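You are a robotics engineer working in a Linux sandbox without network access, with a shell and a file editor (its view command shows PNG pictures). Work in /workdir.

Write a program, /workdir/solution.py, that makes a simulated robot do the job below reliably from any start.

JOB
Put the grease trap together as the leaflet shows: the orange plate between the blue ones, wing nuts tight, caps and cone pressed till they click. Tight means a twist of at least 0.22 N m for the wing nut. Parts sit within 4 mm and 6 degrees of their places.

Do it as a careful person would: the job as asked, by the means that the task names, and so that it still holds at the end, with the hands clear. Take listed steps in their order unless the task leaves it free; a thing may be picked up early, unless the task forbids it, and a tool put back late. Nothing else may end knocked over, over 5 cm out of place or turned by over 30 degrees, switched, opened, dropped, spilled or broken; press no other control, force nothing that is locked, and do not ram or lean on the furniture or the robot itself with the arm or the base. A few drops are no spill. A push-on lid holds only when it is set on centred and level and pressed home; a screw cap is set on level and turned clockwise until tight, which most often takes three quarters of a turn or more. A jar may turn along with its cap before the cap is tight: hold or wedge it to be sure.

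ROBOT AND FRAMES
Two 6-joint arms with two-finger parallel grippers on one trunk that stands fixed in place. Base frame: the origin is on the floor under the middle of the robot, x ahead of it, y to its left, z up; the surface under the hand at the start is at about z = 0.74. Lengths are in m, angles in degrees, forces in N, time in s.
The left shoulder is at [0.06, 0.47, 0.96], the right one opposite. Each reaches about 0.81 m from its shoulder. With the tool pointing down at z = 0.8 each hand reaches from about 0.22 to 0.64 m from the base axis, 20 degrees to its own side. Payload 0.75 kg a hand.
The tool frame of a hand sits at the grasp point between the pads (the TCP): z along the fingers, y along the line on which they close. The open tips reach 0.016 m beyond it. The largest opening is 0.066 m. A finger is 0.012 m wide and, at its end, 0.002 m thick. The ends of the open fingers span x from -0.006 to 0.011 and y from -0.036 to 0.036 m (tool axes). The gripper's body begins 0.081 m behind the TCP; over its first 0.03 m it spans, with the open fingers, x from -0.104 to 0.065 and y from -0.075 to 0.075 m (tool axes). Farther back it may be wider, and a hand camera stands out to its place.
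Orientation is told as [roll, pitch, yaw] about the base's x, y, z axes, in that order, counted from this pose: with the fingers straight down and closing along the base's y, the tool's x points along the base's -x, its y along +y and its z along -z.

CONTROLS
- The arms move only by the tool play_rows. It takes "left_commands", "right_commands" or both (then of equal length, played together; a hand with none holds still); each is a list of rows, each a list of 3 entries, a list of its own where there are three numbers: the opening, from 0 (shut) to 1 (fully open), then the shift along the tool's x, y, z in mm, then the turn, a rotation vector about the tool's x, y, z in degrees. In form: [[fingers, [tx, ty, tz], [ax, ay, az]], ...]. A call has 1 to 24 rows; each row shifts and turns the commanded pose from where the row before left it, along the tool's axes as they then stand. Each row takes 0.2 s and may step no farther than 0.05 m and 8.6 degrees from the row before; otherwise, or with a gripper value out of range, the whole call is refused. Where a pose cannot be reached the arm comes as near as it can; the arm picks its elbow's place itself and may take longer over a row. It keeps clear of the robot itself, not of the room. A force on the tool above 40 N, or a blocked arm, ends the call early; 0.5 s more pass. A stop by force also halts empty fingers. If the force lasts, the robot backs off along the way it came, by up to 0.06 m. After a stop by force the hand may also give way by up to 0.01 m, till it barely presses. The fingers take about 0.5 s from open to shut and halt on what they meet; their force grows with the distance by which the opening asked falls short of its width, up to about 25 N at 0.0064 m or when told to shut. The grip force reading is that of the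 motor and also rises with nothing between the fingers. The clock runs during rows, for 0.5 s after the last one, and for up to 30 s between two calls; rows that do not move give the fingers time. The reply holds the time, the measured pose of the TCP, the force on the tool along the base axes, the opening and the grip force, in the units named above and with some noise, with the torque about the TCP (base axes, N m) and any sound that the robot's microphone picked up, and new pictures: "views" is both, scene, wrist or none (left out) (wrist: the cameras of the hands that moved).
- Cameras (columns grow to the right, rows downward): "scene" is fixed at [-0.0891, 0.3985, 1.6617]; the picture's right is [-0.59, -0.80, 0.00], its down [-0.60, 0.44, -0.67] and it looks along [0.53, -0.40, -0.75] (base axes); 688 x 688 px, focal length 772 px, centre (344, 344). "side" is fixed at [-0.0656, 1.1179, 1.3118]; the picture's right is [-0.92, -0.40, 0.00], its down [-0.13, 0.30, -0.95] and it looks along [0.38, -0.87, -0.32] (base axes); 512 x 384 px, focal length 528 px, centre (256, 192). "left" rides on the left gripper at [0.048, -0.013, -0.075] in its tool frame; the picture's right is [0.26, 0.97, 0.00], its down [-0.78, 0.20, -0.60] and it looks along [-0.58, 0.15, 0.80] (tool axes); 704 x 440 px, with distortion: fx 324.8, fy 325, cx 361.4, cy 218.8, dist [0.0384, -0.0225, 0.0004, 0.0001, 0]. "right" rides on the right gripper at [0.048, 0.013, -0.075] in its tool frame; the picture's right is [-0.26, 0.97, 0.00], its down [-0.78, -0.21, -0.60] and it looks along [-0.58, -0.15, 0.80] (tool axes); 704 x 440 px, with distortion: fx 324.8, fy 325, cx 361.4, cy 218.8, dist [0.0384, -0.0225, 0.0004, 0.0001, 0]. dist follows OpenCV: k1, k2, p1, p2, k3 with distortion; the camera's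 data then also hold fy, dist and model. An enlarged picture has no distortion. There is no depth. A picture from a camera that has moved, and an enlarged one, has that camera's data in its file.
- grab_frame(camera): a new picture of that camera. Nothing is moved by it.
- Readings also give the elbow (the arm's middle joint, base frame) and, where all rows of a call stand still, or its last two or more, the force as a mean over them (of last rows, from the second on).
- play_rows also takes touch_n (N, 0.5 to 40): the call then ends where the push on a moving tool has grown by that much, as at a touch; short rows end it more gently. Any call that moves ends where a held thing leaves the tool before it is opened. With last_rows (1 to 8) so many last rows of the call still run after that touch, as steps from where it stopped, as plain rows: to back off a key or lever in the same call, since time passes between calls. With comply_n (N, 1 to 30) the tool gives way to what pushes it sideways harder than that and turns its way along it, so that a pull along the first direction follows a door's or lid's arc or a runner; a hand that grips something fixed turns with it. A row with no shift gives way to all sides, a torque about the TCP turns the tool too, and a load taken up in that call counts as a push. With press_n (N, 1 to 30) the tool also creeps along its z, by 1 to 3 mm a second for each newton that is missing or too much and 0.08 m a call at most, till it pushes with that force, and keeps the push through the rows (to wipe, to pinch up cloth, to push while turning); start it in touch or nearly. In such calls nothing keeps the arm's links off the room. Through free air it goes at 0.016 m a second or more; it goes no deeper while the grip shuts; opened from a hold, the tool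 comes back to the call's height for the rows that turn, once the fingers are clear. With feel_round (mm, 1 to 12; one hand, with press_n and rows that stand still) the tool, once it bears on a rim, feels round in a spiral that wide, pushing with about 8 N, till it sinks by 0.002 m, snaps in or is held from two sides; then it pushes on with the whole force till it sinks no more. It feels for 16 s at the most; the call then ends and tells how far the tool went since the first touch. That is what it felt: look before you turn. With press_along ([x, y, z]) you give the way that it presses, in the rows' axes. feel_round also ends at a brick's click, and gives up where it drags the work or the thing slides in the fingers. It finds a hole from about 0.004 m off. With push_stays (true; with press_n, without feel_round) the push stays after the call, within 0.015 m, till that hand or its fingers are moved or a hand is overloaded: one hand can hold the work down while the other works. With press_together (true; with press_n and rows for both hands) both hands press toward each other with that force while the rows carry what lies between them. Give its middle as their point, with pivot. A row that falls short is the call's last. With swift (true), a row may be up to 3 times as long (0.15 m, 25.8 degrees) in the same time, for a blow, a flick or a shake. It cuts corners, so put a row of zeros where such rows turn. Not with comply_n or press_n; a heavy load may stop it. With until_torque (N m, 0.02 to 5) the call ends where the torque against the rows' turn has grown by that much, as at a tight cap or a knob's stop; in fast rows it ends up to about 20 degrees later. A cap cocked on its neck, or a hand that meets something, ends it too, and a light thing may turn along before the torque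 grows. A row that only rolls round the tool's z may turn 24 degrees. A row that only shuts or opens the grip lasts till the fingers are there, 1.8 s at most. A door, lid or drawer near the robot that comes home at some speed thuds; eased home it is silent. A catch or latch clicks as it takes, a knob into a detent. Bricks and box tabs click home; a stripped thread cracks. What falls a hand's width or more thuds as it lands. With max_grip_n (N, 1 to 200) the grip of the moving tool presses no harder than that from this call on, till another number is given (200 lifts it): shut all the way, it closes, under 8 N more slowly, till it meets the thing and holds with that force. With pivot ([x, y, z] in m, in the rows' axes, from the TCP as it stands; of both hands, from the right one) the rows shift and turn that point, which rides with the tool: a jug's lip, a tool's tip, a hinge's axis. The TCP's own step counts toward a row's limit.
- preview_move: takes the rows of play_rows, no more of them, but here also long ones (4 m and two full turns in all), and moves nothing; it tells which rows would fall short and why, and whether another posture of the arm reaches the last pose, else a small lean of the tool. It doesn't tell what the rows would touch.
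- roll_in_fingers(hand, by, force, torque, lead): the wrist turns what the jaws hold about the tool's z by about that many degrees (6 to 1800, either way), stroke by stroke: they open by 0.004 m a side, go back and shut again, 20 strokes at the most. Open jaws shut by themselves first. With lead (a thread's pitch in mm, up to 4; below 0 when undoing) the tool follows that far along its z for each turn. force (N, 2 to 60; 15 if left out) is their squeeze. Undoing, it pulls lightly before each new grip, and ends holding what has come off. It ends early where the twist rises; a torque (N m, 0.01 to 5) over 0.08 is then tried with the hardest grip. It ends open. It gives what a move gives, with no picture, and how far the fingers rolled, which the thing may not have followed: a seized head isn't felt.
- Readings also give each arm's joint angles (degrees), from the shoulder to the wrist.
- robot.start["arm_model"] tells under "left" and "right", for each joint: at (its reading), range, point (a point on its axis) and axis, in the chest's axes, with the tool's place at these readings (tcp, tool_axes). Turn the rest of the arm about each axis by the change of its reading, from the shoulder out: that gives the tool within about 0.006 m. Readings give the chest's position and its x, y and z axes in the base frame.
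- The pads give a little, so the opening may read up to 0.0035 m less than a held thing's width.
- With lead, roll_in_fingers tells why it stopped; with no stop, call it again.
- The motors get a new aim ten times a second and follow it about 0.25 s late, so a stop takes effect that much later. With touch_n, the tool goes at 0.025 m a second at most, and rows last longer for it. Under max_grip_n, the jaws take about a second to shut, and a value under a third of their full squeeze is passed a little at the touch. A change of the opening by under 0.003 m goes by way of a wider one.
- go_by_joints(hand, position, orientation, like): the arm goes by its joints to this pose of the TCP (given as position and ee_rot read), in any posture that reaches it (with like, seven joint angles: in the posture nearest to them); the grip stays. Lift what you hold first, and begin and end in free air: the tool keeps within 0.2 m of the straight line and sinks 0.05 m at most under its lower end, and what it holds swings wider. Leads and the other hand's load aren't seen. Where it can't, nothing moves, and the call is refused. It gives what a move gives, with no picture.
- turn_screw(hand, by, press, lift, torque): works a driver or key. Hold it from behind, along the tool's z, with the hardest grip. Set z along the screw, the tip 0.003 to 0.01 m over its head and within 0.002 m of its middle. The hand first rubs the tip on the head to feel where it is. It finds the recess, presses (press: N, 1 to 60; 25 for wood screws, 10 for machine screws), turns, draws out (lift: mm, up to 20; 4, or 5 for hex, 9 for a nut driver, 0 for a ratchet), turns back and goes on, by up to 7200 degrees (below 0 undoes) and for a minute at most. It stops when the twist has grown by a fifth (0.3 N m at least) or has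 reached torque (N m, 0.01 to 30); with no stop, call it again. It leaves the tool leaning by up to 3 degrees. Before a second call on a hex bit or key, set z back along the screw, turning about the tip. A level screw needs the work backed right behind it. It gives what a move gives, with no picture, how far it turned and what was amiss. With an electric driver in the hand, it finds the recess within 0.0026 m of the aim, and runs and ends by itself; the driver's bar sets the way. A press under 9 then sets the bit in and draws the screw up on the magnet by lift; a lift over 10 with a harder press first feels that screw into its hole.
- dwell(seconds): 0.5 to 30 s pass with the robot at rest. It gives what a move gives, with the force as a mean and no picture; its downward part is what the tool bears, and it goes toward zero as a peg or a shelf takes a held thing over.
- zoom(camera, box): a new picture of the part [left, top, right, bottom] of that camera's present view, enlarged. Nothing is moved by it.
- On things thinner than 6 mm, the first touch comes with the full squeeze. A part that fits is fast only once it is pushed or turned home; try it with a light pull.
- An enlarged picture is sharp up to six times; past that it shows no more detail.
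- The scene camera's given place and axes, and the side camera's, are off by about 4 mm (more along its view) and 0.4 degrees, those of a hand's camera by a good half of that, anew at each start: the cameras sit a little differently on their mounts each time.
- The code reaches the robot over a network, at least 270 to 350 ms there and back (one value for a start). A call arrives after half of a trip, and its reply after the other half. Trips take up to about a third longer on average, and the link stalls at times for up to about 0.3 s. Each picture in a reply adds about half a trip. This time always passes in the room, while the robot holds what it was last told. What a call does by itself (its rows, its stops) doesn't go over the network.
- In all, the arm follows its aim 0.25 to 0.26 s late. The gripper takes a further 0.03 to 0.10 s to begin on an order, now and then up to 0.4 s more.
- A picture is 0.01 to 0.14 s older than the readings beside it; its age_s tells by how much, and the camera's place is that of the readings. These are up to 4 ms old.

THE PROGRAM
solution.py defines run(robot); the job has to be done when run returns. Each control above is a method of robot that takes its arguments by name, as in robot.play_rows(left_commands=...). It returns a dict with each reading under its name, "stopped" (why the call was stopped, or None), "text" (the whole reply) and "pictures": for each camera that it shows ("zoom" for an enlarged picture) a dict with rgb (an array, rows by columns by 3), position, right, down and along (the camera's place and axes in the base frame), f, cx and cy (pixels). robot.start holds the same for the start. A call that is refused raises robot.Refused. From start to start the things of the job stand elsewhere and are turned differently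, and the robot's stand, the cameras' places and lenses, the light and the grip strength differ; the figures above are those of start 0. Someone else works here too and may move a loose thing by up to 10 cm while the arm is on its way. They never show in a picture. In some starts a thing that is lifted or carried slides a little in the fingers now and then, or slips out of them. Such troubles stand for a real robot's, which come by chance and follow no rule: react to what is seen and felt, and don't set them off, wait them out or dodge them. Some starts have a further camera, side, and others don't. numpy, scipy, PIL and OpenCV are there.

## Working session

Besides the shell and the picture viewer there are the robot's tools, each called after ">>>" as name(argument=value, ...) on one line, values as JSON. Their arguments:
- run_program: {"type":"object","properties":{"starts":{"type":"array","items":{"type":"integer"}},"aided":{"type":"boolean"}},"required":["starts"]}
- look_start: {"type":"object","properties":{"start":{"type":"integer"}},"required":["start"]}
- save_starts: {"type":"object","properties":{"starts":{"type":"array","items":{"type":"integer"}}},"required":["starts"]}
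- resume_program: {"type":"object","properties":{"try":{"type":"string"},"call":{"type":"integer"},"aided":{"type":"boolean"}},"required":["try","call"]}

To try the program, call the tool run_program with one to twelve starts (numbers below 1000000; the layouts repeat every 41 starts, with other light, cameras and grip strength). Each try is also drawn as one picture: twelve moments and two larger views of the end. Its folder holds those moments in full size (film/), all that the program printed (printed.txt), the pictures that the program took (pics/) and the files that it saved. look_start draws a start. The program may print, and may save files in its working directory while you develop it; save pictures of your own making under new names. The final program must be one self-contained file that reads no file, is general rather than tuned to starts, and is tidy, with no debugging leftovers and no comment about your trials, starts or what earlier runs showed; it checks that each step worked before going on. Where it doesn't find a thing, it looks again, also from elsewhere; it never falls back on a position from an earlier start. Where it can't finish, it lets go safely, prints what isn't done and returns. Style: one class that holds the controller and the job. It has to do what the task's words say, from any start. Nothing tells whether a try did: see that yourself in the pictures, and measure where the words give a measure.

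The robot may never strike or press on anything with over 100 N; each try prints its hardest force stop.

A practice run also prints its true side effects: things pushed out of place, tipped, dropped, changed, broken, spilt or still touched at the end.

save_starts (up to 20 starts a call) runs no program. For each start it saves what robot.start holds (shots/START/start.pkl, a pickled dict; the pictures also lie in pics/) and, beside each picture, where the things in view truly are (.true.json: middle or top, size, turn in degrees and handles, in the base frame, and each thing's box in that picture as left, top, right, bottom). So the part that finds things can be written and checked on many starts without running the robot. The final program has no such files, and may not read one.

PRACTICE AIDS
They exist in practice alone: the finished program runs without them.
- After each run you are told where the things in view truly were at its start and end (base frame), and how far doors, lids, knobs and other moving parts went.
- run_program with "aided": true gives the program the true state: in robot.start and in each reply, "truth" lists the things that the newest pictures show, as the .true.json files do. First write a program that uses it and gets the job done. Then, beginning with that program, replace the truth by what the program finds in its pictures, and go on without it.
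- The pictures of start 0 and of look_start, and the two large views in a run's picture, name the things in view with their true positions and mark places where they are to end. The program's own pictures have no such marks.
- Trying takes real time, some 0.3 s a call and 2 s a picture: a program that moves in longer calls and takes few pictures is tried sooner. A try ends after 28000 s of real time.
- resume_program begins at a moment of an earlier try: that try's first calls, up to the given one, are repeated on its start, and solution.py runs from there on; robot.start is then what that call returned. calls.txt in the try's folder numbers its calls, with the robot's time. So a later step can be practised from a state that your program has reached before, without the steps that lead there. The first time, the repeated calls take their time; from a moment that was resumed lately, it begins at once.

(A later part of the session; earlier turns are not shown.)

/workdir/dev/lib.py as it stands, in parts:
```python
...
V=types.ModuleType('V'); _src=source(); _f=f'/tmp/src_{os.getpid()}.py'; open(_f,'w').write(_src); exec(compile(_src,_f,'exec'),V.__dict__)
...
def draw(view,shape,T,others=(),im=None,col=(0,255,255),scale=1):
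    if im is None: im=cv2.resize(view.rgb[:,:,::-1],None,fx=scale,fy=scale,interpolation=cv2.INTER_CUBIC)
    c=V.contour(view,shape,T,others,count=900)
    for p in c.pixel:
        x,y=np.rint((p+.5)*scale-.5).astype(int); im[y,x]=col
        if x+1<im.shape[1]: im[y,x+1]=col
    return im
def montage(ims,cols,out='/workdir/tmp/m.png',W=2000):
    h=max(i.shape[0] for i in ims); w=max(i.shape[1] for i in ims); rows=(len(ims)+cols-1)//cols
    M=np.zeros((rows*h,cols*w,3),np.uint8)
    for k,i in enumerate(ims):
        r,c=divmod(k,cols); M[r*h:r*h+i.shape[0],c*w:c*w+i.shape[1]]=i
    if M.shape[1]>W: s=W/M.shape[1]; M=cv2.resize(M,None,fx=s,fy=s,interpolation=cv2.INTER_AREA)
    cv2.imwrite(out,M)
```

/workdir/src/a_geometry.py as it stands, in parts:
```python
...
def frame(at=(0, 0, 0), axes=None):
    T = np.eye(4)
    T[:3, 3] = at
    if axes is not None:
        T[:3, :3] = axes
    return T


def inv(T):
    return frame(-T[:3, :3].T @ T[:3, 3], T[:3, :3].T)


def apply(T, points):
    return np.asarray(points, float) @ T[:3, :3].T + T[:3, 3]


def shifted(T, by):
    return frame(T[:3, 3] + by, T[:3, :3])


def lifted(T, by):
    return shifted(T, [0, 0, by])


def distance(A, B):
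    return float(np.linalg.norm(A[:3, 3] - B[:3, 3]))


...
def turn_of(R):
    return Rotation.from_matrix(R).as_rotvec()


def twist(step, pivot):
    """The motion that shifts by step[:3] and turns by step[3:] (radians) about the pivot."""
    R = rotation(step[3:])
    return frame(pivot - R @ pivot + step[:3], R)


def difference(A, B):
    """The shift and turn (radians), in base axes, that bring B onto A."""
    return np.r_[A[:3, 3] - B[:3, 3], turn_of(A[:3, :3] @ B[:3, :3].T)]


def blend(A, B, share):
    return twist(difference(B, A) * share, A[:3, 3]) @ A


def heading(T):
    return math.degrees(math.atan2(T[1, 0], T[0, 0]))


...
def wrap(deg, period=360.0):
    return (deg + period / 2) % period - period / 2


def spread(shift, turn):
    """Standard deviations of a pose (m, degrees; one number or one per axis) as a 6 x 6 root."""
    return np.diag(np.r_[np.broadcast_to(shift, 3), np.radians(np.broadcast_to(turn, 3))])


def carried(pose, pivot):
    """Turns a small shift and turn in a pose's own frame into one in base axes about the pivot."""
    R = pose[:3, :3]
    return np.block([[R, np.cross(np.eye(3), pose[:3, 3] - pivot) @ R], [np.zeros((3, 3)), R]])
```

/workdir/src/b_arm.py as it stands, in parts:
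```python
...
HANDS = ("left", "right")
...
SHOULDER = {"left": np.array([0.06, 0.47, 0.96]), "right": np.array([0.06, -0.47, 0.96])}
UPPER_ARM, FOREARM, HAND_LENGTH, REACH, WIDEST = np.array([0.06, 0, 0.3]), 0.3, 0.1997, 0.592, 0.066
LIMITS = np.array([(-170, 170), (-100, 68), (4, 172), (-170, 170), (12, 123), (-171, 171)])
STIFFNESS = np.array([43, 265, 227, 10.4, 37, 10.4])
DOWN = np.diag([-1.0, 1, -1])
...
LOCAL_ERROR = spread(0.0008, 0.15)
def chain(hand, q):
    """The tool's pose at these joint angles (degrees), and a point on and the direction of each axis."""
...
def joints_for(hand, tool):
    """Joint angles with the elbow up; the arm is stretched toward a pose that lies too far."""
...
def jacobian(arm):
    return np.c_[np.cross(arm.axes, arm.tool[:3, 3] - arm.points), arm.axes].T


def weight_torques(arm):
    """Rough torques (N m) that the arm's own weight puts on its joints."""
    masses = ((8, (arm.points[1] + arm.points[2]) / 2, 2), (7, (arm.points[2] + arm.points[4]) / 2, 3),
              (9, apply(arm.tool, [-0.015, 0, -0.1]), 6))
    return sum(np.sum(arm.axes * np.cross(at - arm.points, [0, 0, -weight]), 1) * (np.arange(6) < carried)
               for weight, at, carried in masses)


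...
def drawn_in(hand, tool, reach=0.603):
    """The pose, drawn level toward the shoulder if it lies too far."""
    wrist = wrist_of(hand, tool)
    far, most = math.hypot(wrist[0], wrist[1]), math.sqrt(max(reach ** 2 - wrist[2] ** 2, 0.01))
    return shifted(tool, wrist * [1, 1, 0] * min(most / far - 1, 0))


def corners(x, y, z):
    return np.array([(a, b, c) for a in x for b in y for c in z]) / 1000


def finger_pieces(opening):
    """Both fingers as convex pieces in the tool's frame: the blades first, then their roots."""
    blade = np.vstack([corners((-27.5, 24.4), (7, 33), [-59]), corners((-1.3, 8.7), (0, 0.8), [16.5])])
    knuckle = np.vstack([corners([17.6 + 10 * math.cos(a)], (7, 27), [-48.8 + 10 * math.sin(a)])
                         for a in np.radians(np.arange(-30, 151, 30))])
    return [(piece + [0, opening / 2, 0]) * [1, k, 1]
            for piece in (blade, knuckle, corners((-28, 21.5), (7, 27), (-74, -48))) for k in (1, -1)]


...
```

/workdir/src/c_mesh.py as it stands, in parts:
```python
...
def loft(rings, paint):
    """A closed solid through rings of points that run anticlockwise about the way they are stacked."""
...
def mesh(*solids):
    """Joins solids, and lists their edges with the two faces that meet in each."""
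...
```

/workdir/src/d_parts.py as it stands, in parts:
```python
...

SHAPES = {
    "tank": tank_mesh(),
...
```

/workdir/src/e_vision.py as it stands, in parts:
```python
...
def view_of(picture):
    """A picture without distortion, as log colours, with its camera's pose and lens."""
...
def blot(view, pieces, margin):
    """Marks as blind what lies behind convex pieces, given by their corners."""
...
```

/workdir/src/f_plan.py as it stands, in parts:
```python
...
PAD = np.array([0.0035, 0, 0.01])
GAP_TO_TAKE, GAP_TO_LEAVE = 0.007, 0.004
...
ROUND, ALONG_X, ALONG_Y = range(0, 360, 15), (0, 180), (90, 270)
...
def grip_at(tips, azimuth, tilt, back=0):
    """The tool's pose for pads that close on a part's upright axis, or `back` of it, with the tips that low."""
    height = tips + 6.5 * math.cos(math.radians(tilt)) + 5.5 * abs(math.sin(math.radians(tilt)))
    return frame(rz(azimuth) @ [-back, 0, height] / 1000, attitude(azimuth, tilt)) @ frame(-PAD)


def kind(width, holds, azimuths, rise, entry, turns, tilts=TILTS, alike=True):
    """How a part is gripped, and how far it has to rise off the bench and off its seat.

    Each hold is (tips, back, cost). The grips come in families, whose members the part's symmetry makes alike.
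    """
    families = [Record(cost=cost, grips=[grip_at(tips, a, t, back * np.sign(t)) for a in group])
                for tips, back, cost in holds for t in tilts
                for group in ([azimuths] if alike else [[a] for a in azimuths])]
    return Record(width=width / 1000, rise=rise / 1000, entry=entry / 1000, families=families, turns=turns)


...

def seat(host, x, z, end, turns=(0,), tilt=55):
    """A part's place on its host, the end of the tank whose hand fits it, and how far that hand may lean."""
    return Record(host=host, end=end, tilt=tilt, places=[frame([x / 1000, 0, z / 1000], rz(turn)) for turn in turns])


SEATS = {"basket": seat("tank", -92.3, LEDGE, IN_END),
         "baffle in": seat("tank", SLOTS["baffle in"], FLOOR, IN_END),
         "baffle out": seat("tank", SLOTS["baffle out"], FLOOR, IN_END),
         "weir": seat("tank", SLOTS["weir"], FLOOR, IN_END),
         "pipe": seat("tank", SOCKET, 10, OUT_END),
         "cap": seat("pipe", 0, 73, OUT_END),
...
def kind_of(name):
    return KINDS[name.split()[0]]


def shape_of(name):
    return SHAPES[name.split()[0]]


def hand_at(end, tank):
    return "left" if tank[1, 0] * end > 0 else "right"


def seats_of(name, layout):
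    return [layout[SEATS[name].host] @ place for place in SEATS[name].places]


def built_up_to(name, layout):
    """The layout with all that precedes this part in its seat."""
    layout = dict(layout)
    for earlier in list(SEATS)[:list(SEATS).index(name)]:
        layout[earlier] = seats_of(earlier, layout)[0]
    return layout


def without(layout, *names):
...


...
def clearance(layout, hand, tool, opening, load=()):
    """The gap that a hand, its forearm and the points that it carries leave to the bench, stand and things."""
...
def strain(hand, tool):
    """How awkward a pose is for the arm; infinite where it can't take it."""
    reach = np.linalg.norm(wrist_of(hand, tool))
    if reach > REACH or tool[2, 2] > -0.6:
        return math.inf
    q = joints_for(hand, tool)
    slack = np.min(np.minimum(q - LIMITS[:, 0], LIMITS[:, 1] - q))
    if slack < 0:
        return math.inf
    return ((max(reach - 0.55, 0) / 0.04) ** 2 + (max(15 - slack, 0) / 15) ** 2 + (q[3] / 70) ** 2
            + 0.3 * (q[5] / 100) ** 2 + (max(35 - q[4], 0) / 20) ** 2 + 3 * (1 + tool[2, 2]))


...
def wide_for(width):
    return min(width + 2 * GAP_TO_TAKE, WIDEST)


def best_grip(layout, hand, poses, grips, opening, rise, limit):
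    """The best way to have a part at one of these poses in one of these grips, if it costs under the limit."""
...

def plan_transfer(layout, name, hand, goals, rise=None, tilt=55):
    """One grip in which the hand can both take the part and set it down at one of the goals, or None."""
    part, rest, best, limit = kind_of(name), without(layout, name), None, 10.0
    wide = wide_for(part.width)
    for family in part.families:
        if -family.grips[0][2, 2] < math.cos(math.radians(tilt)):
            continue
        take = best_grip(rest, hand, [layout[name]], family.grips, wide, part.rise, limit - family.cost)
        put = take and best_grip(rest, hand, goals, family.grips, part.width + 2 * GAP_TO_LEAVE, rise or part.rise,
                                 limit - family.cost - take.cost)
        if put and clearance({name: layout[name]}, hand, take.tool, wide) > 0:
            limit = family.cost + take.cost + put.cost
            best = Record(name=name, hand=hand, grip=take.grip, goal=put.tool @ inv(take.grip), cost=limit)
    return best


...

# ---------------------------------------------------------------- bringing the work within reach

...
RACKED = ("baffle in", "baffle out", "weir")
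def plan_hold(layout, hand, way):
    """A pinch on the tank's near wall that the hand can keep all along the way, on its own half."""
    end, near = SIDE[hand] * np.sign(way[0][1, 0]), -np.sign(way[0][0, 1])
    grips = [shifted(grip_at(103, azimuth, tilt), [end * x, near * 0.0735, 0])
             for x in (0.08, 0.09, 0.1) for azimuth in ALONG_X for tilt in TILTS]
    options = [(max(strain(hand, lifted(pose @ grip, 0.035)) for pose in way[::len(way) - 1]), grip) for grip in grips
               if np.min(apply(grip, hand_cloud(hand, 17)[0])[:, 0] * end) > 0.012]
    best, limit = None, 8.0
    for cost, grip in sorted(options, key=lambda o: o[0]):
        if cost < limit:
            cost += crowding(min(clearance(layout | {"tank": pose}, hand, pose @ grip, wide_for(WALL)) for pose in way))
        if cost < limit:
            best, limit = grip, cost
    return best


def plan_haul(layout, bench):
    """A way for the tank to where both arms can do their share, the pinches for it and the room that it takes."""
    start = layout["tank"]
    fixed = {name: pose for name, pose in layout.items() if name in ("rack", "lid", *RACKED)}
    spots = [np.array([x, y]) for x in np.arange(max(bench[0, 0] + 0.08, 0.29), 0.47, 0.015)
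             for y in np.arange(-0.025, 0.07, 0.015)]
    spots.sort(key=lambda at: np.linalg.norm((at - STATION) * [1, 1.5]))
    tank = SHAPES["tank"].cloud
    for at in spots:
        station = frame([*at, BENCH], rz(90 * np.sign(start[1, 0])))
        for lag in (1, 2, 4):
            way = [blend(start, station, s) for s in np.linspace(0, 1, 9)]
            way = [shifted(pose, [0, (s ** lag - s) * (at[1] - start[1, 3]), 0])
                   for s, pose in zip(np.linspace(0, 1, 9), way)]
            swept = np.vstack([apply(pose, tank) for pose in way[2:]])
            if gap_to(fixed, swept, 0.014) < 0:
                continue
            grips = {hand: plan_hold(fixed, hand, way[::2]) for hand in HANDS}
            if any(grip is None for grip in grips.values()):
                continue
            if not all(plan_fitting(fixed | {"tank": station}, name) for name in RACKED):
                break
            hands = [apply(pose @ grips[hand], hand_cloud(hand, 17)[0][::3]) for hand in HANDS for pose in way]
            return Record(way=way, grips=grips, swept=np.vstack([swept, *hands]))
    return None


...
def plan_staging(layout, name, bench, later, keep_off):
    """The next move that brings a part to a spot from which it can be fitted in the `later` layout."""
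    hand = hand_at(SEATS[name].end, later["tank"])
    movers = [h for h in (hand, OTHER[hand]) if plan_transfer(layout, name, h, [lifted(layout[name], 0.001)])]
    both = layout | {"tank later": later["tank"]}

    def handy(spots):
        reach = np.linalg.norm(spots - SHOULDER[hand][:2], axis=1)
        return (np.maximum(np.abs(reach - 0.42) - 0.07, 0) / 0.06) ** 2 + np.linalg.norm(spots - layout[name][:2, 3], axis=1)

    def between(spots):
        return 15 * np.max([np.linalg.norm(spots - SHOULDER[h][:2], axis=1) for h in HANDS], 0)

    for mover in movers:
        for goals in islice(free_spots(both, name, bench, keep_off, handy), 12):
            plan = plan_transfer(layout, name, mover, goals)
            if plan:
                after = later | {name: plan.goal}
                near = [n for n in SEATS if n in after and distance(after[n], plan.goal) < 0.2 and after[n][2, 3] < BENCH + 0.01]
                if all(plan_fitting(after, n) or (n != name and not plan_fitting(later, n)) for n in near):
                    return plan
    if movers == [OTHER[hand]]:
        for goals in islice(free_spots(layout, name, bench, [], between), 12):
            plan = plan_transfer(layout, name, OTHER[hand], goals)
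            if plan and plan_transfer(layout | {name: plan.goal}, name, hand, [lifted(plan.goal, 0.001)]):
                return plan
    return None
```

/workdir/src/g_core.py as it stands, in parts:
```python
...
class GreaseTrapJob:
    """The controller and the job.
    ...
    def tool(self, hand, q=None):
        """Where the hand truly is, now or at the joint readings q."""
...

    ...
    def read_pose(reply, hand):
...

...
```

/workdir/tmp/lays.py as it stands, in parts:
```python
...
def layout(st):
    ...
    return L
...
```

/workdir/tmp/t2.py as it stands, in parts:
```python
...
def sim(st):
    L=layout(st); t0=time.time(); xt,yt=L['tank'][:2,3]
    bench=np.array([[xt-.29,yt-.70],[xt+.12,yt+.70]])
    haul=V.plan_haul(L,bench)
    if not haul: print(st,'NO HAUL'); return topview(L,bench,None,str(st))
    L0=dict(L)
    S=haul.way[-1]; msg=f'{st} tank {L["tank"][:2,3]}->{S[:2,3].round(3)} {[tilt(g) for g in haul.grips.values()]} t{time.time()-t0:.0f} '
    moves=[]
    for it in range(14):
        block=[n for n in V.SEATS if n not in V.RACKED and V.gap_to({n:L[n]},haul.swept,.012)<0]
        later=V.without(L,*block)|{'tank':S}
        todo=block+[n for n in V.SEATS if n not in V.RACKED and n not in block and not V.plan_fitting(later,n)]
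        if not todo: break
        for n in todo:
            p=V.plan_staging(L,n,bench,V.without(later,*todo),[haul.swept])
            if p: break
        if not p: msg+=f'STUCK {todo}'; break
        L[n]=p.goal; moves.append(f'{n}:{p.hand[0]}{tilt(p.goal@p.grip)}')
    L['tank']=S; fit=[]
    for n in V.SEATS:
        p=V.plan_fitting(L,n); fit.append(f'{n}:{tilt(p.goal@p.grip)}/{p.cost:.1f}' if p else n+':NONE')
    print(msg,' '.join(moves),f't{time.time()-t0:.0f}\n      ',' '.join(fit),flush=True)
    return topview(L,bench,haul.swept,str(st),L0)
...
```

```bash
cd /workdir && cat > tmp/t4.py <<'E'
import sys; sys.path.insert(0,'/workdir/dev')
from lib import *
def blades(op):
    rings=lambda k:[[(x0,k*(y0+op*500),z),(x1,k*(y0+op*500),z),(x1,k*(y1+op*500),z),(x0,k*(y1+op*500),z)][::k] for x0,x1,y0,y1,z in((-27.5,24.4,7,33,-59),(-1.3,8.7,0,.8,16.5))]
    return V.mesh(*[V.loft(rings(k),V.BLACK) for k in(1,-1)])
ims=[]
for st in (3,4,5,6,7,8):
    L=pickle.load(open(f'runs/011_start{st}/log.pkl','rb'))
    for h in V.HANDS:
        out=[]
        for n,t,k,r,c,l in L:
            if t=='finger' and k['camera']==h:
                v=V.view_of(r['pictures']['zoom']); T=V.GreaseTrapJob.read_pose(l,h); op=l[h+'_opening']; sh=blades(op)
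                V.blot(v,[V.apply(T,p) for p in V.finger_pieces(op)[2:]+[V.corners((-40,40),(-70,70),(-59,-25))]],2) if 0 else None
                f=V.fit([v],sh,T,V.carried(T,T[:3,3])@V.spread([.003,.003,.003],.2))
                d=V.inv(T)@f.pose; out.append(f'op{op*1000:.0f} {d[:3,3]*1000} m{f.match:.2f}')
                if st==3 and h=='left' or st==4 and h=='right' and op>.03: ims.append(draw(v,sh,f.pose))
        print(st,h,' | '.join(out))
montage(ims,3)
E
python3 tmp/t4.py
```

```text
3 left op66 [ 2.25 -2.08  0.32] m0.71 | op40 [ 2.8  -2.02  0.27] m0.57 | op20 [ 4.04 -2.2  -3.14] m0.51 | op0 [ 3.61 -3.07 -2.78] m0.40
3 right op66 [3.31 1.77 2.06] m0.66 | op40 [3.35 2.4  1.74] m0.56 | op20 [ 4.83  2.46 -1.56] m0.51 | op0 [ 4.27  2.73 -1.47] m0.37
4 left op66 [-0.05  0.54 -0.01] m0.72 | op40 [-0.41  0.33 -0.72] m0.57 | op20 [ 0.62 -0.2  -3.16] m0.52 | op0 [ 0.51 -0.49 -2.72] m0.36
4 right op66 [-2.61  1.13 -1.53] m0.73 | op40 [-2.02  1.05 -2.14] m0.60 | op20 [-1.21  1.31 -4.21] m0.55 | op0 [-1.6   1.84 -4.01] m0.39
5 left op66 [-2.92  0.75  4.06] m0.66 | op40 [-3.27  0.26  4.37] m0.56 | op20 [-1.3  -0.51  0.26] m0.51 | op0 [-1.67 -0.65  0.48] m0.32
5 right op66 [ 0.42 -1.19  1.78] m0.66 | op40 [ 0.64 -0.9   0.42] m0.58 | op20 [ 1.66 -0.25 -2.28] m0.52 | op0 [ 1.53 -0.09 -1.81] m0.34
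6 left op66 [ 1.75 -4.45 -2.19] m0.74 | op40 [ 1.53 -4.28 -1.95] m0.59 | op20 [ 2.44 -4.52 -4.9 ] m0.50 | op0 [ 2.15 -5.01 -4.88] m0.41
6 right op66 [-1.57  0.8   1.77] m0.69 | op40 [-1.6   0.7   1.94] m0.57 | op20 [ 0.44  1.37 -1.34] m0.51 | op0 [ 0.16  1.68 -1.11] m0.37
7 left op66 [ 0.88 -0.77 -0.08] m0.73 | op40 [ 1.04 -1.37 -0.35] m0.56 | op20 [ 2.31 -1.85 -3.32] m0.50 | op0 [ 1.98 -1.95 -2.98] m0.34
7 right op66 [-0.24 -2.82 -3.76] m0.71 | op40 [ 0.39 -2.64 -4.2 ] m0.60 | op20 [ 1.24 -2.43 -5.96] m0.52 | op0 [ 0.39 -2.18 -5.84] m0.38
8 left op66 [ 1.17 -0.36 -0.25] m0.74 | op40 [ 1.17 -0.24 -0.58] m0.58 | op20 [ 2.37 -0.7  -3.52] m0.54 | op0 [ 1.72 -1.33 -2.96] m0.38
8 right op66 [-0.7   1.49  0.75] m0.68 | op40 [-0.45  1.7   0.77] m0.59 | op20 [ 0.82  2.1  -2.59] m0.53 | op0 [ 0.62  2.5  -2.83] m0.36
```

View /workdir/tmp/m.png

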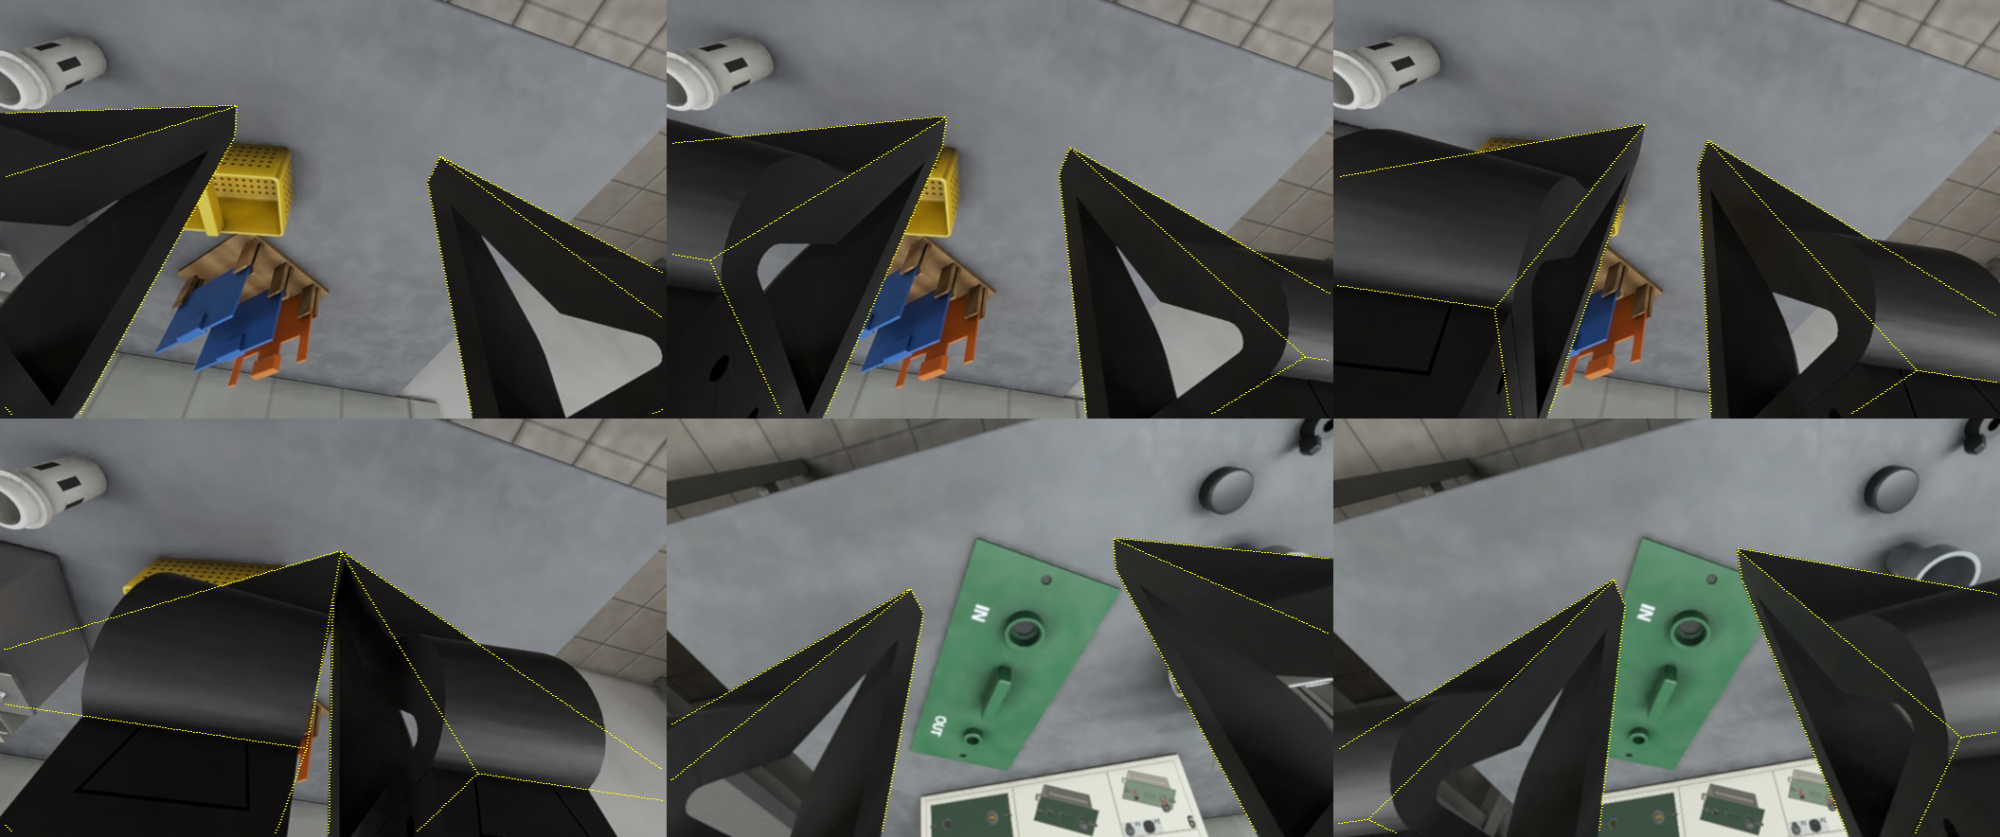

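```bash
cd /workdir && python3 - <<'E'
s=open('src/b_arm.py').read()
s=s.replace("0.3, 0.1997, 0.592, 0.066","0.3, 0.1997, 0.597, 0.066")
s=s.replace('''def finger_pieces(opening):
    """Both fingers as convex pieces in the tool's frame: the blades first, then their roots."""
    blade = np.vstack([corners((-27.5, 24.4), (7, 33), [-59]), corners((-1.3, 8.7), (0, 0.8), [16.5])])
''','''BLADE = np.vstack([corners((-27.5, 24.4), (7, 33), [-59]), corners((-1.3, 8.7), (0, 0.8), [16.5])])


def finger_pieces(opening):
    """Both fingers as convex pieces in the tool's frame: the blades first, then their roots."""
''').replace("for piece in (blade, knuckle","for piece in (BLADE, knuckle")
open('src/b_arm.py','w').write(s)

s=open('src/d_parts.py').read()
s=s.replace('''SHAPES = {''','''def open_fingers_mesh():
    rings = BLADE.reshape(2, 4, 3)[:, [0, 2, 3, 1]] * 1000 + [0, WIDEST * 500, 0]
    return mesh(loft(rings, BLACK), loft(rings[:, ::-1] * [1, -1, 1], BLACK))


SHAPES = {
    "fingers": open_fingers_mesh(),''')
open('src/d_parts.py','w').write(s)

s=open('src/f_plan.py').read()
a=s.index('def kind(');b=s.index('def seat(')
s=s[:a]+'''def grips(width, tips, azimuths, back=0, cost=0.0, alike=True):
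    """Families of grips, one for each tilt; the part's symmetry makes the members of a family alike."""
    return [Record(width=width / 1000, cost=cost, grips=[grip_at(tips, a, t, back * np.sign(t)) for a in group])
            for t in TILTS for group in ([azimuths] if alike else [[a] for a in azimuths])]


def kind(families, rise, entry, turns=(0,), spare=()):
    """A part's grips, how far it has to rise off the bench and off its seat, and the ways it may be laid down."""
    return Record(families=families, spare=list(spare), rise=rise / 1000, entry=entry / 1000, turns=turns)


PLATE = kind(grips(11.4, 88, ALONG_Y) + grips(11.4, 88, ALONG_Y, 11, 0.4) + grips(11.4, 94.5, ALONG_Y, 11, 1.0), 60, 122)
KINDS = {"baffle": PLATE, "weir": PLATE,
         "basket": kind(grips(12, 53, ALONG_X), 30, 87, range(0, 180, 30)),
         "pipe": kind(grips(32, 74, ROUND), 30, 122),
         "cap": kind(grips(40.8, 2.5, ROUND), 35, 50),
         "lid": kind(grips(13.4, 10, ALONG_X, alike=False), 30, 30, range(0, 360, 30)),
         "nut": kind(grips(19, 2.5, ALONG_X), 35, 28, range(0, 180, 15), grips(41.6, 9, ALONG_Y, cost=1.5)),
         "cone": kind(grips(52, 39, ROUND), 30, 38),
         "vent": kind(grips(36.2, 2.5, ROUND), 35, 28)}


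'''+s[b:]
a=s.index('def plan_transfer(');b=s.index('# ---------------------------------------------------------------- bringing')
s=s[:a]+'''def plan_transfer(layout, name, hand, goals, seated=False):
    """One grip in which the hand can both take the part and set it down at one of the goals, or None."""
    part, rest, best, limit = kind_of(name), without(layout, name), None, 10.0
    for family in part.families if seated else part.families + part.spare:
        if seated and -family.grips[0][2, 2] < math.cos(math.radians(SEATS[name].tilt)):
            continue
        wide = wide_for(family.width)
        take = best_grip(rest, hand, [layout[name]], family.grips, wide, part.rise, limit - family.cost)
        put = take and best_grip(rest, hand, goals, family.grips, family.width + 2 * GAP_TO_LEAVE,
                                 part.entry if seated else part.rise, limit - family.cost - take.cost)
        if put and clearance({name: layout[name]}, hand, take.tool, wide) > 0:
            limit = family.cost + take.cost + put.cost
            best = Record(name=name, hand=hand, grip=take.grip, width=family.width, cost=limit,
                          goal=put.tool @ inv(take.grip))
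    return best


def plan_fitting(layout, name):
    return plan_transfer(layout, name, hand_at(SEATS[name].end, layout["tank"]), seats_of(name, layout), True)


def can_fit(layout, name):
    """Whether the part can be fitted from where it lies, once its turn has come."""
    return plan_fitting(built_up_to(name, layout), name) is not None


def stretch(hand, A, B):
    """Poses from A to B by the joints, with the tool's lean going evenly from the one to the other."""
    qa, qb, poses = joints_for(hand, A), joints_for(hand, B), []
    count = int(max(distance(A, B) / 0.02, np.abs(qb - qa).max() / 4, abs(qb[0] - qa[0]) / 2.5)) + 1
    for share in np.arange(1, count + 1) / count:
        arm = chain(hand, qa + share * (qb - qa))
        up = arm.tool[:3, :3] @ (A[2, :3] + share * (B[2, :3] - A[2, :3]))
        poses.append(twist(np.r_[0, 0, 0, np.cross(up / np.linalg.norm(up), [0, 0, 1])], arm.points[4]) @ arm.tool)
    q = np.array([qa] + [joints_for(hand, pose) for pose in poses])
    if np.abs(np.diff(q, axis=0)).max() > 9 or (q[1:-1] < LIMITS[:, 0]).any() or (q[1:-1] > LIMITS[:, 1]).any():
        return [chain(hand, qa + (qb - qa) * (k + 1) / count).tool for k in range(count)]
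    return poses


def plan_route(layout, hand, start, goal, opening, load=()):
    """Poses that lead from start to goal over the things, as low as leaves room, or None."""
    ends = [(pose, clearance(layout, hand, pose, opening, load)) for pose in (start, goal)]
    lowest, highest = sorted((start[2, 3], goal[2, 3]))
    heights = [z for z in (*(lowest + np.arange(0, 0.3, 0.03)), highest) if z < 1.16]

    def roomy(pose, room):
        wanted = min(room, *(gap - 0.003 + 0.15 * distance(pose, end) for end, gap in ends))
        return clearance(layout, hand, pose, opening, load) >= wanted

    for room, reach in ((0.018, REACH), (0.018, 0.5), (0.008, REACH), (0.008, 0.42)):
        for height in sorted(heights):
            above = [pose if height <= pose[2, 3] else drawn_in(hand, lifted(pose, height - pose[2, 3]), reach)
                     for pose in (start, goal)]
            stops = [start, *above, goal]
            poses = [pose for A, B in zip(stops, stops[1:]) if A is not B for pose in stretch(hand, A, B)]
            if all(strain(hand, pose) < math.inf for pose in above if pose is not start) and \\
                    all(roomy(pose, room) for pose in poses[::3] + poses[1::3] + poses[2::3]):
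                return poses
    return None


'''+s[b:]
s=s.replace("if not all(plan_fitting(fixed | {\"tank\": station}, name) for name in RACKED)","if not all(can_fit(fixed | {\"tank\": station}, name) for name in RACKED)")
s=s.replace("if all(plan_fitting(after, n) or (n != name and not plan_fitting(later, n)) for n in near)","if all(can_fit(after, n) or (n != name and not can_fit(later, n)) for n in near)")
s=s.replace('''grips = [shifted(grip_at(103, azimuth, tilt), [end * x, near * 0.0735, 0])
             for x in (0.08, 0.09, 0.1) for azimuth in ALONG_X for tilt in TILTS]
    options = [(max(strain(hand, lifted(pose @ grip, 0.035)) for pose in way[::len(way) - 1]), grip) for grip in grips''','''holds = [shifted(grip_at(104, azimuth, tilt), [end * x, near * 0.0735, 0])
             for x in (0.08, 0.088, 0.096) for azimuth in ALONG_X for tilt in (*TILTS, 54)]
    options = [(max(strain(hand, lifted(pose @ grip, 0.025)) for pose in way[::len(way) - 1]), grip) for grip in holds''')
s=s.replace("tool[2, 2] > -0.6:","tool[2, 2] > -0.55:")
s=s.replace('''            grips = {hand: plan_hold(fixed, hand, way[::2]) for hand in HANDS}
            if any(grip is None for grip in grips.values()):''','''            holds = {hand: plan_hold(fixed, hand, way[::2]) for hand in HANDS}
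            if any(hold is None for hold in holds.values()):''').replace("pose @ grips[hand]","pose @ holds[hand]").replace("way=way, grips=grips","way=way, holds=holds")
open('src/f_plan.py','w').write(s)
s=open('tmp/t2.py').read()
s=s.replace("haul.grips","haul.holds").replace("not V.plan_fitting(later,n)","not V.can_fit(later,n)").replace("p=V.plan_fitting(L,n);","p=V.plan_fitting(V.built_up_to(n,L),n);")
open('tmp/t2.py','w').write(s)
E
cd tmp; (OMP_NUM_THREADS=1 timeout 1500 python3 t2.py $(seq 0 40) > t2.log 2>&1 &) ; sleep 1; echo started
```

```text
started
```

```bash
cd /workdir && cat > src/g_core.py <<'E'
class Setback(Exception):
    """A step did not come off."""


class GreaseTrapJob:
    """The controller and the job.

    One Kalman filter holds the errors of the arms' readings and of the poses of the cameras and things.
    `tool` is where a hand truly is, `read` what its motors tell and `aim` what they were told.
    """

    def __init__(self, robot):
        self.robot = robot
        self.state, self.cov = np.zeros(0), np.zeros((0, 0))
        self.bodies, self.lenses, self.arms, self.sounds = {}, {}, {}, []
        for name, picture in robot.start["pictures"].items():
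            self.lenses[name] = view_of(picture)
        for name in self.lenses.keys() - set(HANDS):
            self.add(name + " camera", self.lenses[name].pose, spread([0.004, 0.004, 0.007], 0.4))
        for hand in HANDS:
            read = self.read_pose(robot.start, hand)
            mount = inv(read) @ self.lenses[hand].pose
            errors = np.r_[np.radians([1, 1, 1, 2.2, 2.2, 2.2]), np.radians([0.08, 0.15, 0.6, 0.4]), [0.002] * 3]
            self.arms[hand] = Record(read=read, aim=read, bias=np.zeros(6), grip=1.0, adrift=True, mount=mount,
                                     rows=self.enrol(np.diag(errors)), local=self.enrol(LOCAL_ERROR),
                                     mount_known=False, parked=False)
            self.add(hand + " camera", mount, spread([0.0025, 0.0025, 0.003], 0.25), hand)
        self.take_readings(robot.start)

    # ------------------------------------------------------------ the filter

    def enrol(self, root):
        """Adds unknowns to the filter and returns their rows."""
        n = len(self.state)
        self.state, self.cov = np.r_[self.state, np.zeros(len(root))], block_diag(self.cov, root @ root.T)
        return np.arange(n, len(self.state))

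    def add(self, name, place, root, holder=None):
        """Enters a body afresh, at a place on its holder or in the room."""
        rows = self.bodies[name].rows if name in self.bodies else self.enrol(root)
        self.cov[rows], self.cov[:, rows] = 0, 0
        self.bodies[name] = Record(place=place, holder=holder, rows=rows)
        self.doubt(name, root)

    def doubt(self, name, root):
        """Widens a body's uncertainty, along its own axes."""
        rows = self.bodies[name].rows
        self.cov[np.ix_(rows, rows)] += root @ root.T

    def arm_errors(self, hand, q):
        """Errors of the joint readings (degrees), and a further shift and turn of the tool."""
        arm = self.arms[hand]
        x = self.state[arm.rows]
        flex = np.r_[0, x[6:10], 0] * weight_torques(chain(hand, q))
        return np.degrees(x[:6] + flex), self.state[arm.local] + np.r_[x[10:], 0, 0, 0]

    def tool(self, hand):
        q = self.arms[hand].q
        offsets, rest = self.arm_errors(hand, q)
        pose = chain(hand, q + offsets).tool
        return twist(rest, pose[:3, 3]) @ pose

    def readings_for(self, hand, tool):
        offsets, rest = self.arm_errors(hand, joints_for(hand, tool))
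        return joints_for(hand, twist(-rest, tool[:3, 3]) @ tool) - offsets

    def pose(self, name):
        if name in HANDS:
            return self.tool(name)
        body = self.bodies[name]
        return self.pose(body.holder) @ body.place if body.holder else body.place

    def layout(self):
        return {name: self.pose(name) for name in self.bodies if name.split()[0] in SHAPES}

    def held_by(self, hand):
        return next((name for name in SEATS if name in self.bodies and self.bodies[name].holder == hand), None)

    def gain(self, name, pivot):
        """How the filter's unknowns shift and turn a hand or body about the pivot."""
        gain = np.zeros((6, len(self.state)))
        if name in HANDS:
            arm = self.arms[name]
            joints = chain(name, arm.q)
            J = jacobian(joints)
            gain[:, arm.rows] = np.c_[J, (J * weight_torques(joints))[:, 1:5], np.eye(6, 3)]
            gain[:, arm.local] = np.eye(6)
            return carried(frame(joints.tool[:3, 3]), pivot) @ gain
        if name is None:
            return gain
        gain[:, self.bodies[name].rows] = carried(self.pose(name), pivot)
        return gain + self.gain(self.bodies[name].holder, pivot)

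    def learn(self, gain, prior, found):
        """The Kalman update for a fit of gain @ unknowns that began with this prior."""
        shared = self.cov @ gain.T
        self.state += shared @ np.linalg.solve(prior, found.step)
        self.cov -= shared @ np.linalg.solve(np.eye(6) + found.information @ prior, found.information) @ shared.T
        self.cov = (self.cov + self.cov.T) / 2
        for body in self.bodies.values():
            body.place = body.place @ twist(self.state[body.rows], np.zeros(3))
            self.state[body.rows] = 0

    def hand_over(self, name, holder):
        """Lets a body ride on another holder from now on, or on none."""
        body, pose = self.bodies[name], self.pose(name)
        gain = self.gain(body.holder, pose[:3, 3]) - self.gain(holder, pose[:3, 3])
        change = np.eye(len(self.state))
        change[body.rows] += carried(pose, pose[:3, 3]).T @ gain
        self.cov = change @ self.cov @ change.T
        body.holder, body.place = holder, inv(self.pose(holder)) @ pose if holder else pose

    # ------------------------------------------------------------ talking to the robot

    @staticmethod
    def read_pose(reply, hand):
        return frame(reply[hand + "_position"],
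                     Rotation.from_euler("xyz", reply[hand + "_ee_rot"], degrees=True).as_matrix() @ DOWN)

    def note_pose(self, hand, read):
        """Takes in a hand's new reading; what was learnt about its local error fades as it moves."""
        arm = self.arms[hand]
        step = difference(read, arm.read)
        keep = math.exp(-max(np.linalg.norm(step[:3]) / 0.15 + np.linalg.norm(step[3:]) / 1.2 - 0.005, 0))
        self.state[arm.local] *= keep
        self.cov[arm.local] *= keep
        self.cov[:, arm.local] *= keep
        self.cov[np.ix_(arm.local, arm.local)] += (1 - keep ** 2) * LOCAL_ERROR ** 2
        arm.read, arm.q = read, joints_for(hand, read)

    def take_readings(self, reply):
        for hand, arm in self.arms.items():
            self.note_pose(hand, self.read_pose(reply, hand))
            arm.opening = reply[hand + "_opening"]
            arm.load = np.r_[reply[hand + "_wrist_force"], reply[hand + "_torque"]]

    def call(self, control, **arguments):
        try:
            reply = getattr(self.robot, control)(**arguments)
        except self.robot.Refused as refusal:
            raise Setback(f"{control} was refused: {refusal}") from None
        if "left_position" in reply:
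            self.take_readings(reply)
        return reply

    def anchor(self, hand):
        """Ties the command, which a stop leaves unknown, to a known pose again."""
        arm = self.arms[hand]
        if arm.adrift:
            aim = drawn_in(hand, chain(hand, arm.q + arm.bias).tool)
            angles = Rotation.from_matrix(aim[:3, :3] @ DOWN).as_euler("xyz", degrees=True)
            self.call("go_by_joints", hand=hand, position=aim[:3, 3].tolist(), orientation=angles.tolist())
            arm.aim, arm.adrift = aim, False

    def rows_through(self, hand, aims):
        """Rows that take the command through these poses."""
        arm, rows = self.arms[hand], []
        for aim in aims:
            start, gap = arm.aim, difference(aim, arm.aim)
            count = int(max(np.linalg.norm(gap[:3]) / 0.048, np.linalg.norm(gap[3:]) / 0.145)) + 1
            for k in range(1, count + 1):
                pose = aim if k == count else blend(start, aim, k / count)
                step, arm.aim = inv(arm.aim) @ pose, pose
                rows.append([arm.grip, (step[:3, 3] * 1000).tolist(), np.degrees(turn_of(step[:3, :3])).tolist()])
        return rows

    def play(self, aims, rest=0, **options):
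        """Takes each hand's command through its list of poses; returns why that was cut short, or None."""
        rows = {hand: self.rows_through(hand, path) for hand, path in aims.items()}
        count = max(max(map(len, rows.values())) + rest, 1)
        for hand, own in rows.items():
            own += [[self.arms[hand].grip, [0, 0, 0], [0, 0, 0]]] * (count - len(own))
        for first in range(0, count, 24):
            reply = self.call("play_rows", **{hand + "_commands": own[first:first + 24] for hand, own in rows.items()},
                              **options)
            if reply["stopped"]:
                for hand in aims:
                    self.arms[hand].aim, self.arms[hand].adrift = self.arms[hand].read, True
                return reply["stopped"]
        return None

    def set_opening(self, opening, *hands):
        for hand in hands:
            self.arms[hand].grip = min(opening / WIDEST, 1.0)
        self.play({hand: [] for hand in hands})

    # ------------------------------------------------------------ moving soft joints

    def friction(self, hand, q):
        """How far (degrees) each joint trails its command as it creeps."""
        weight = np.abs(weight_torques(chain(hand, q)))
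        return np.array([0.1, 0.09 * weight[1] + 0.05, 0.06 * weight[2] + 0.12, 0.1, 0.12, 0.1])

    def drive(self, paths, rest=1, free=True, push=None):
        """Runs hands through lists of true poses, a row for each, leading the joints by their lag.

        In free air it learns that lag anew. `push` is a force (N) for the hands to exert on the way.
        """
        aims, first, sense = {}, {}, {}
        for hand, poses in paths.items():
            arm = self.arms[hand]
            qs = np.array([arm.q] + [self.readings_for(hand, pose) for pose in poses])
            speeds = np.r_[qs[2:] - qs[:-2], np.zeros((1, 6))] / 2
            aims[hand], first[hand], sense[hand] = [], arm.q, np.zeros(6)
            for before, q, speed in zip(qs, qs[1:], speeds):
                sense[hand] = np.clip(sense[hand] + (q - before) / 0.1, -1, 1)
                lead = arm.bias + sense[hand] * self.friction(hand, q) + speed * SLUGGISH
                if push is not None:
                    lead = lead + np.degrees(jacobian(chain(hand, q))[:3].T @ push / STIFFNESS)
                aims[hand].append(drawn_in(hand, chain(hand, q + lead).tool))
        stopped = self.play(aims, rest)
        if stopped:
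            raise Setback(f"the move was stopped: {stopped}")
        for hand in paths if free else ():
            arm = self.arms[hand]
            friction, lag = self.friction(hand, arm.q), wrap(joints_for(hand, arm.aim) - arm.q)
            moving = (np.abs(sense[hand]) > 0.99) & (np.abs(arm.q - first[hand]) > 0.12)
            bias = np.where(moving, lag - sense[hand] * friction, np.clip(arm.bias, lag - friction, lag + friction))
            arm.bias = arm.bias + 0.8 * (bias - arm.bias)

    def glide(self, hand, goal, step=0.015, **options):
        """Moves a hand along a straight line, easing in and out."""
        start = self.tool(hand)
        gap = difference(goal, start)
        count = int(max(np.linalg.norm(gap[:3]), np.linalg.norm(gap[3:]) * 0.2) * 1.5 / step) + 1
        self.drive({hand: [blend(start, goal, share) for share in eased(count)]}, **options)

    def settle(self, hand, goal, tolerance=0.0008, point=PAD):
        """Brings a hand to a pose, and corrects it till a point that rides on it is within the tolerance."""
        for _ in range(5):
            miss = apply(goal, point) - apply(self.tool(hand), point)
            if np.linalg.norm(miss * [1, 1, 0.5]) < tolerance:
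                break
            self.glide(hand, goal)

    def travel(self, hand, goal):
        """Takes a hand and its load to a pose by a way that is clear."""
        arm, held = self.arms[hand], self.held_by(hand)
        self.anchor(hand)
        load = [apply(self.bodies[held].place, shape_of(held).cloud)] if held else []
        legs = plan_route(without(self.layout(), held), hand, self.tool(hand), goal,
                          max(arm.opening, arm.grip * WIDEST), load)
        if legs is None:
            raise Setback(f"there is no clear way for the {hand} hand")
        poses = []
        for leg in legs:
            marks = eased(int(0.8 * len(leg)) + 1) * (len(leg) - 1.001)
            poses += [blend(leg[int(mark)], leg[int(mark) + 1], mark % 1) for mark in marks]
        arm.parked = False
        self.drive({hand: poses}, rest=2)
E
python3 - <<'E'
s=open('/workdir/src/a_geometry.py').read()
s=s.replace('''def heading(T)''','''def eased(count):
    """Shares up to 1 that start and end gently."""
    return 0.5 - 0.5 * np.cos(np.pi * np.arange(1, count + 1) / count)


def heading(T)''')
open('/workdir/src/a_geometry.py','w').write(s)
s=open('/workdir/src/b_arm.py').read()
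s=s.replace("DOWN = ","SLUGGISH = np.array([0, 0, 0, 2.5, 0, 0])\nDOWN = ",1)
open('/workdir/src/b_arm.py','w').write(s)
s=open('/workdir/src/f_plan.py').read()
s=s.replace('''            poses = [pose for A, B in zip(stops, stops[1:]) if A is not B for pose in stretch(hand, A, B)]
''','''            legs = [[A, *stretch(hand, A, B)] for A, B in zip(stops, stops[1:]) if A is not B]
            poses = [pose for leg in legs for pose in leg[1:]]
''').replace('''                return poses
    return None''','''                return legs
    return None''').replace('"""Poses that lead from start to goal over','"""Legs of poses that lead from start to goal over')
open('/workdir/src/f_plan.py','w').write(s)
E
cat tmp/t2.log
```

```text
1 tank [ 0.54 -0.05]->[0.39 0.02] [20, 20] t1  basket:l0 pipe:r10 cap:r10 nut in:l20 cone:r10 t26
       basket:0/0.2 baffle in:28/4.1 baffle out:35/2.0 weir:20/1.0 pipe:0/0.0 cap:0/0.4 lid:20/1.0 nut in:0/1.5 nut out:0/1.9 cone:35/2.1 vent:0/1.3
0 tank [ 0.54 -0.05]->[0.39 0.02] [20, 20] t1  pipe:r28 cap:r10 nut in:l10 nut out:r20 cone:r0 t41
       basket:0/0.1 baffle in:20/3.0 baffle out:28/2.1 weir:20/0.7 pipe:0/0.0 cap:0/0.4 lid:20/1.0 nut in:0/1.4 nut out:0/1.5 cone:35/2.2 vent:10/1.7
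2 tank [ 0.58 -0.05]->[0.39 0.02] [28, 20] t1  basket:l10 cap:r20 nut in:l20 nut out:r0 cone:r0 pipe:l0 pipe:r10 t34
       basket:0/0.2 baffle in:28/3.8 baffle out:42/2.4 weir:42/3.0 pipe:0/0.0 cap:0/0.4 lid:20/1.0 nut in:0/1.5 nut out:0/1.3 cone:35/2.2 vent:0/1.3
```

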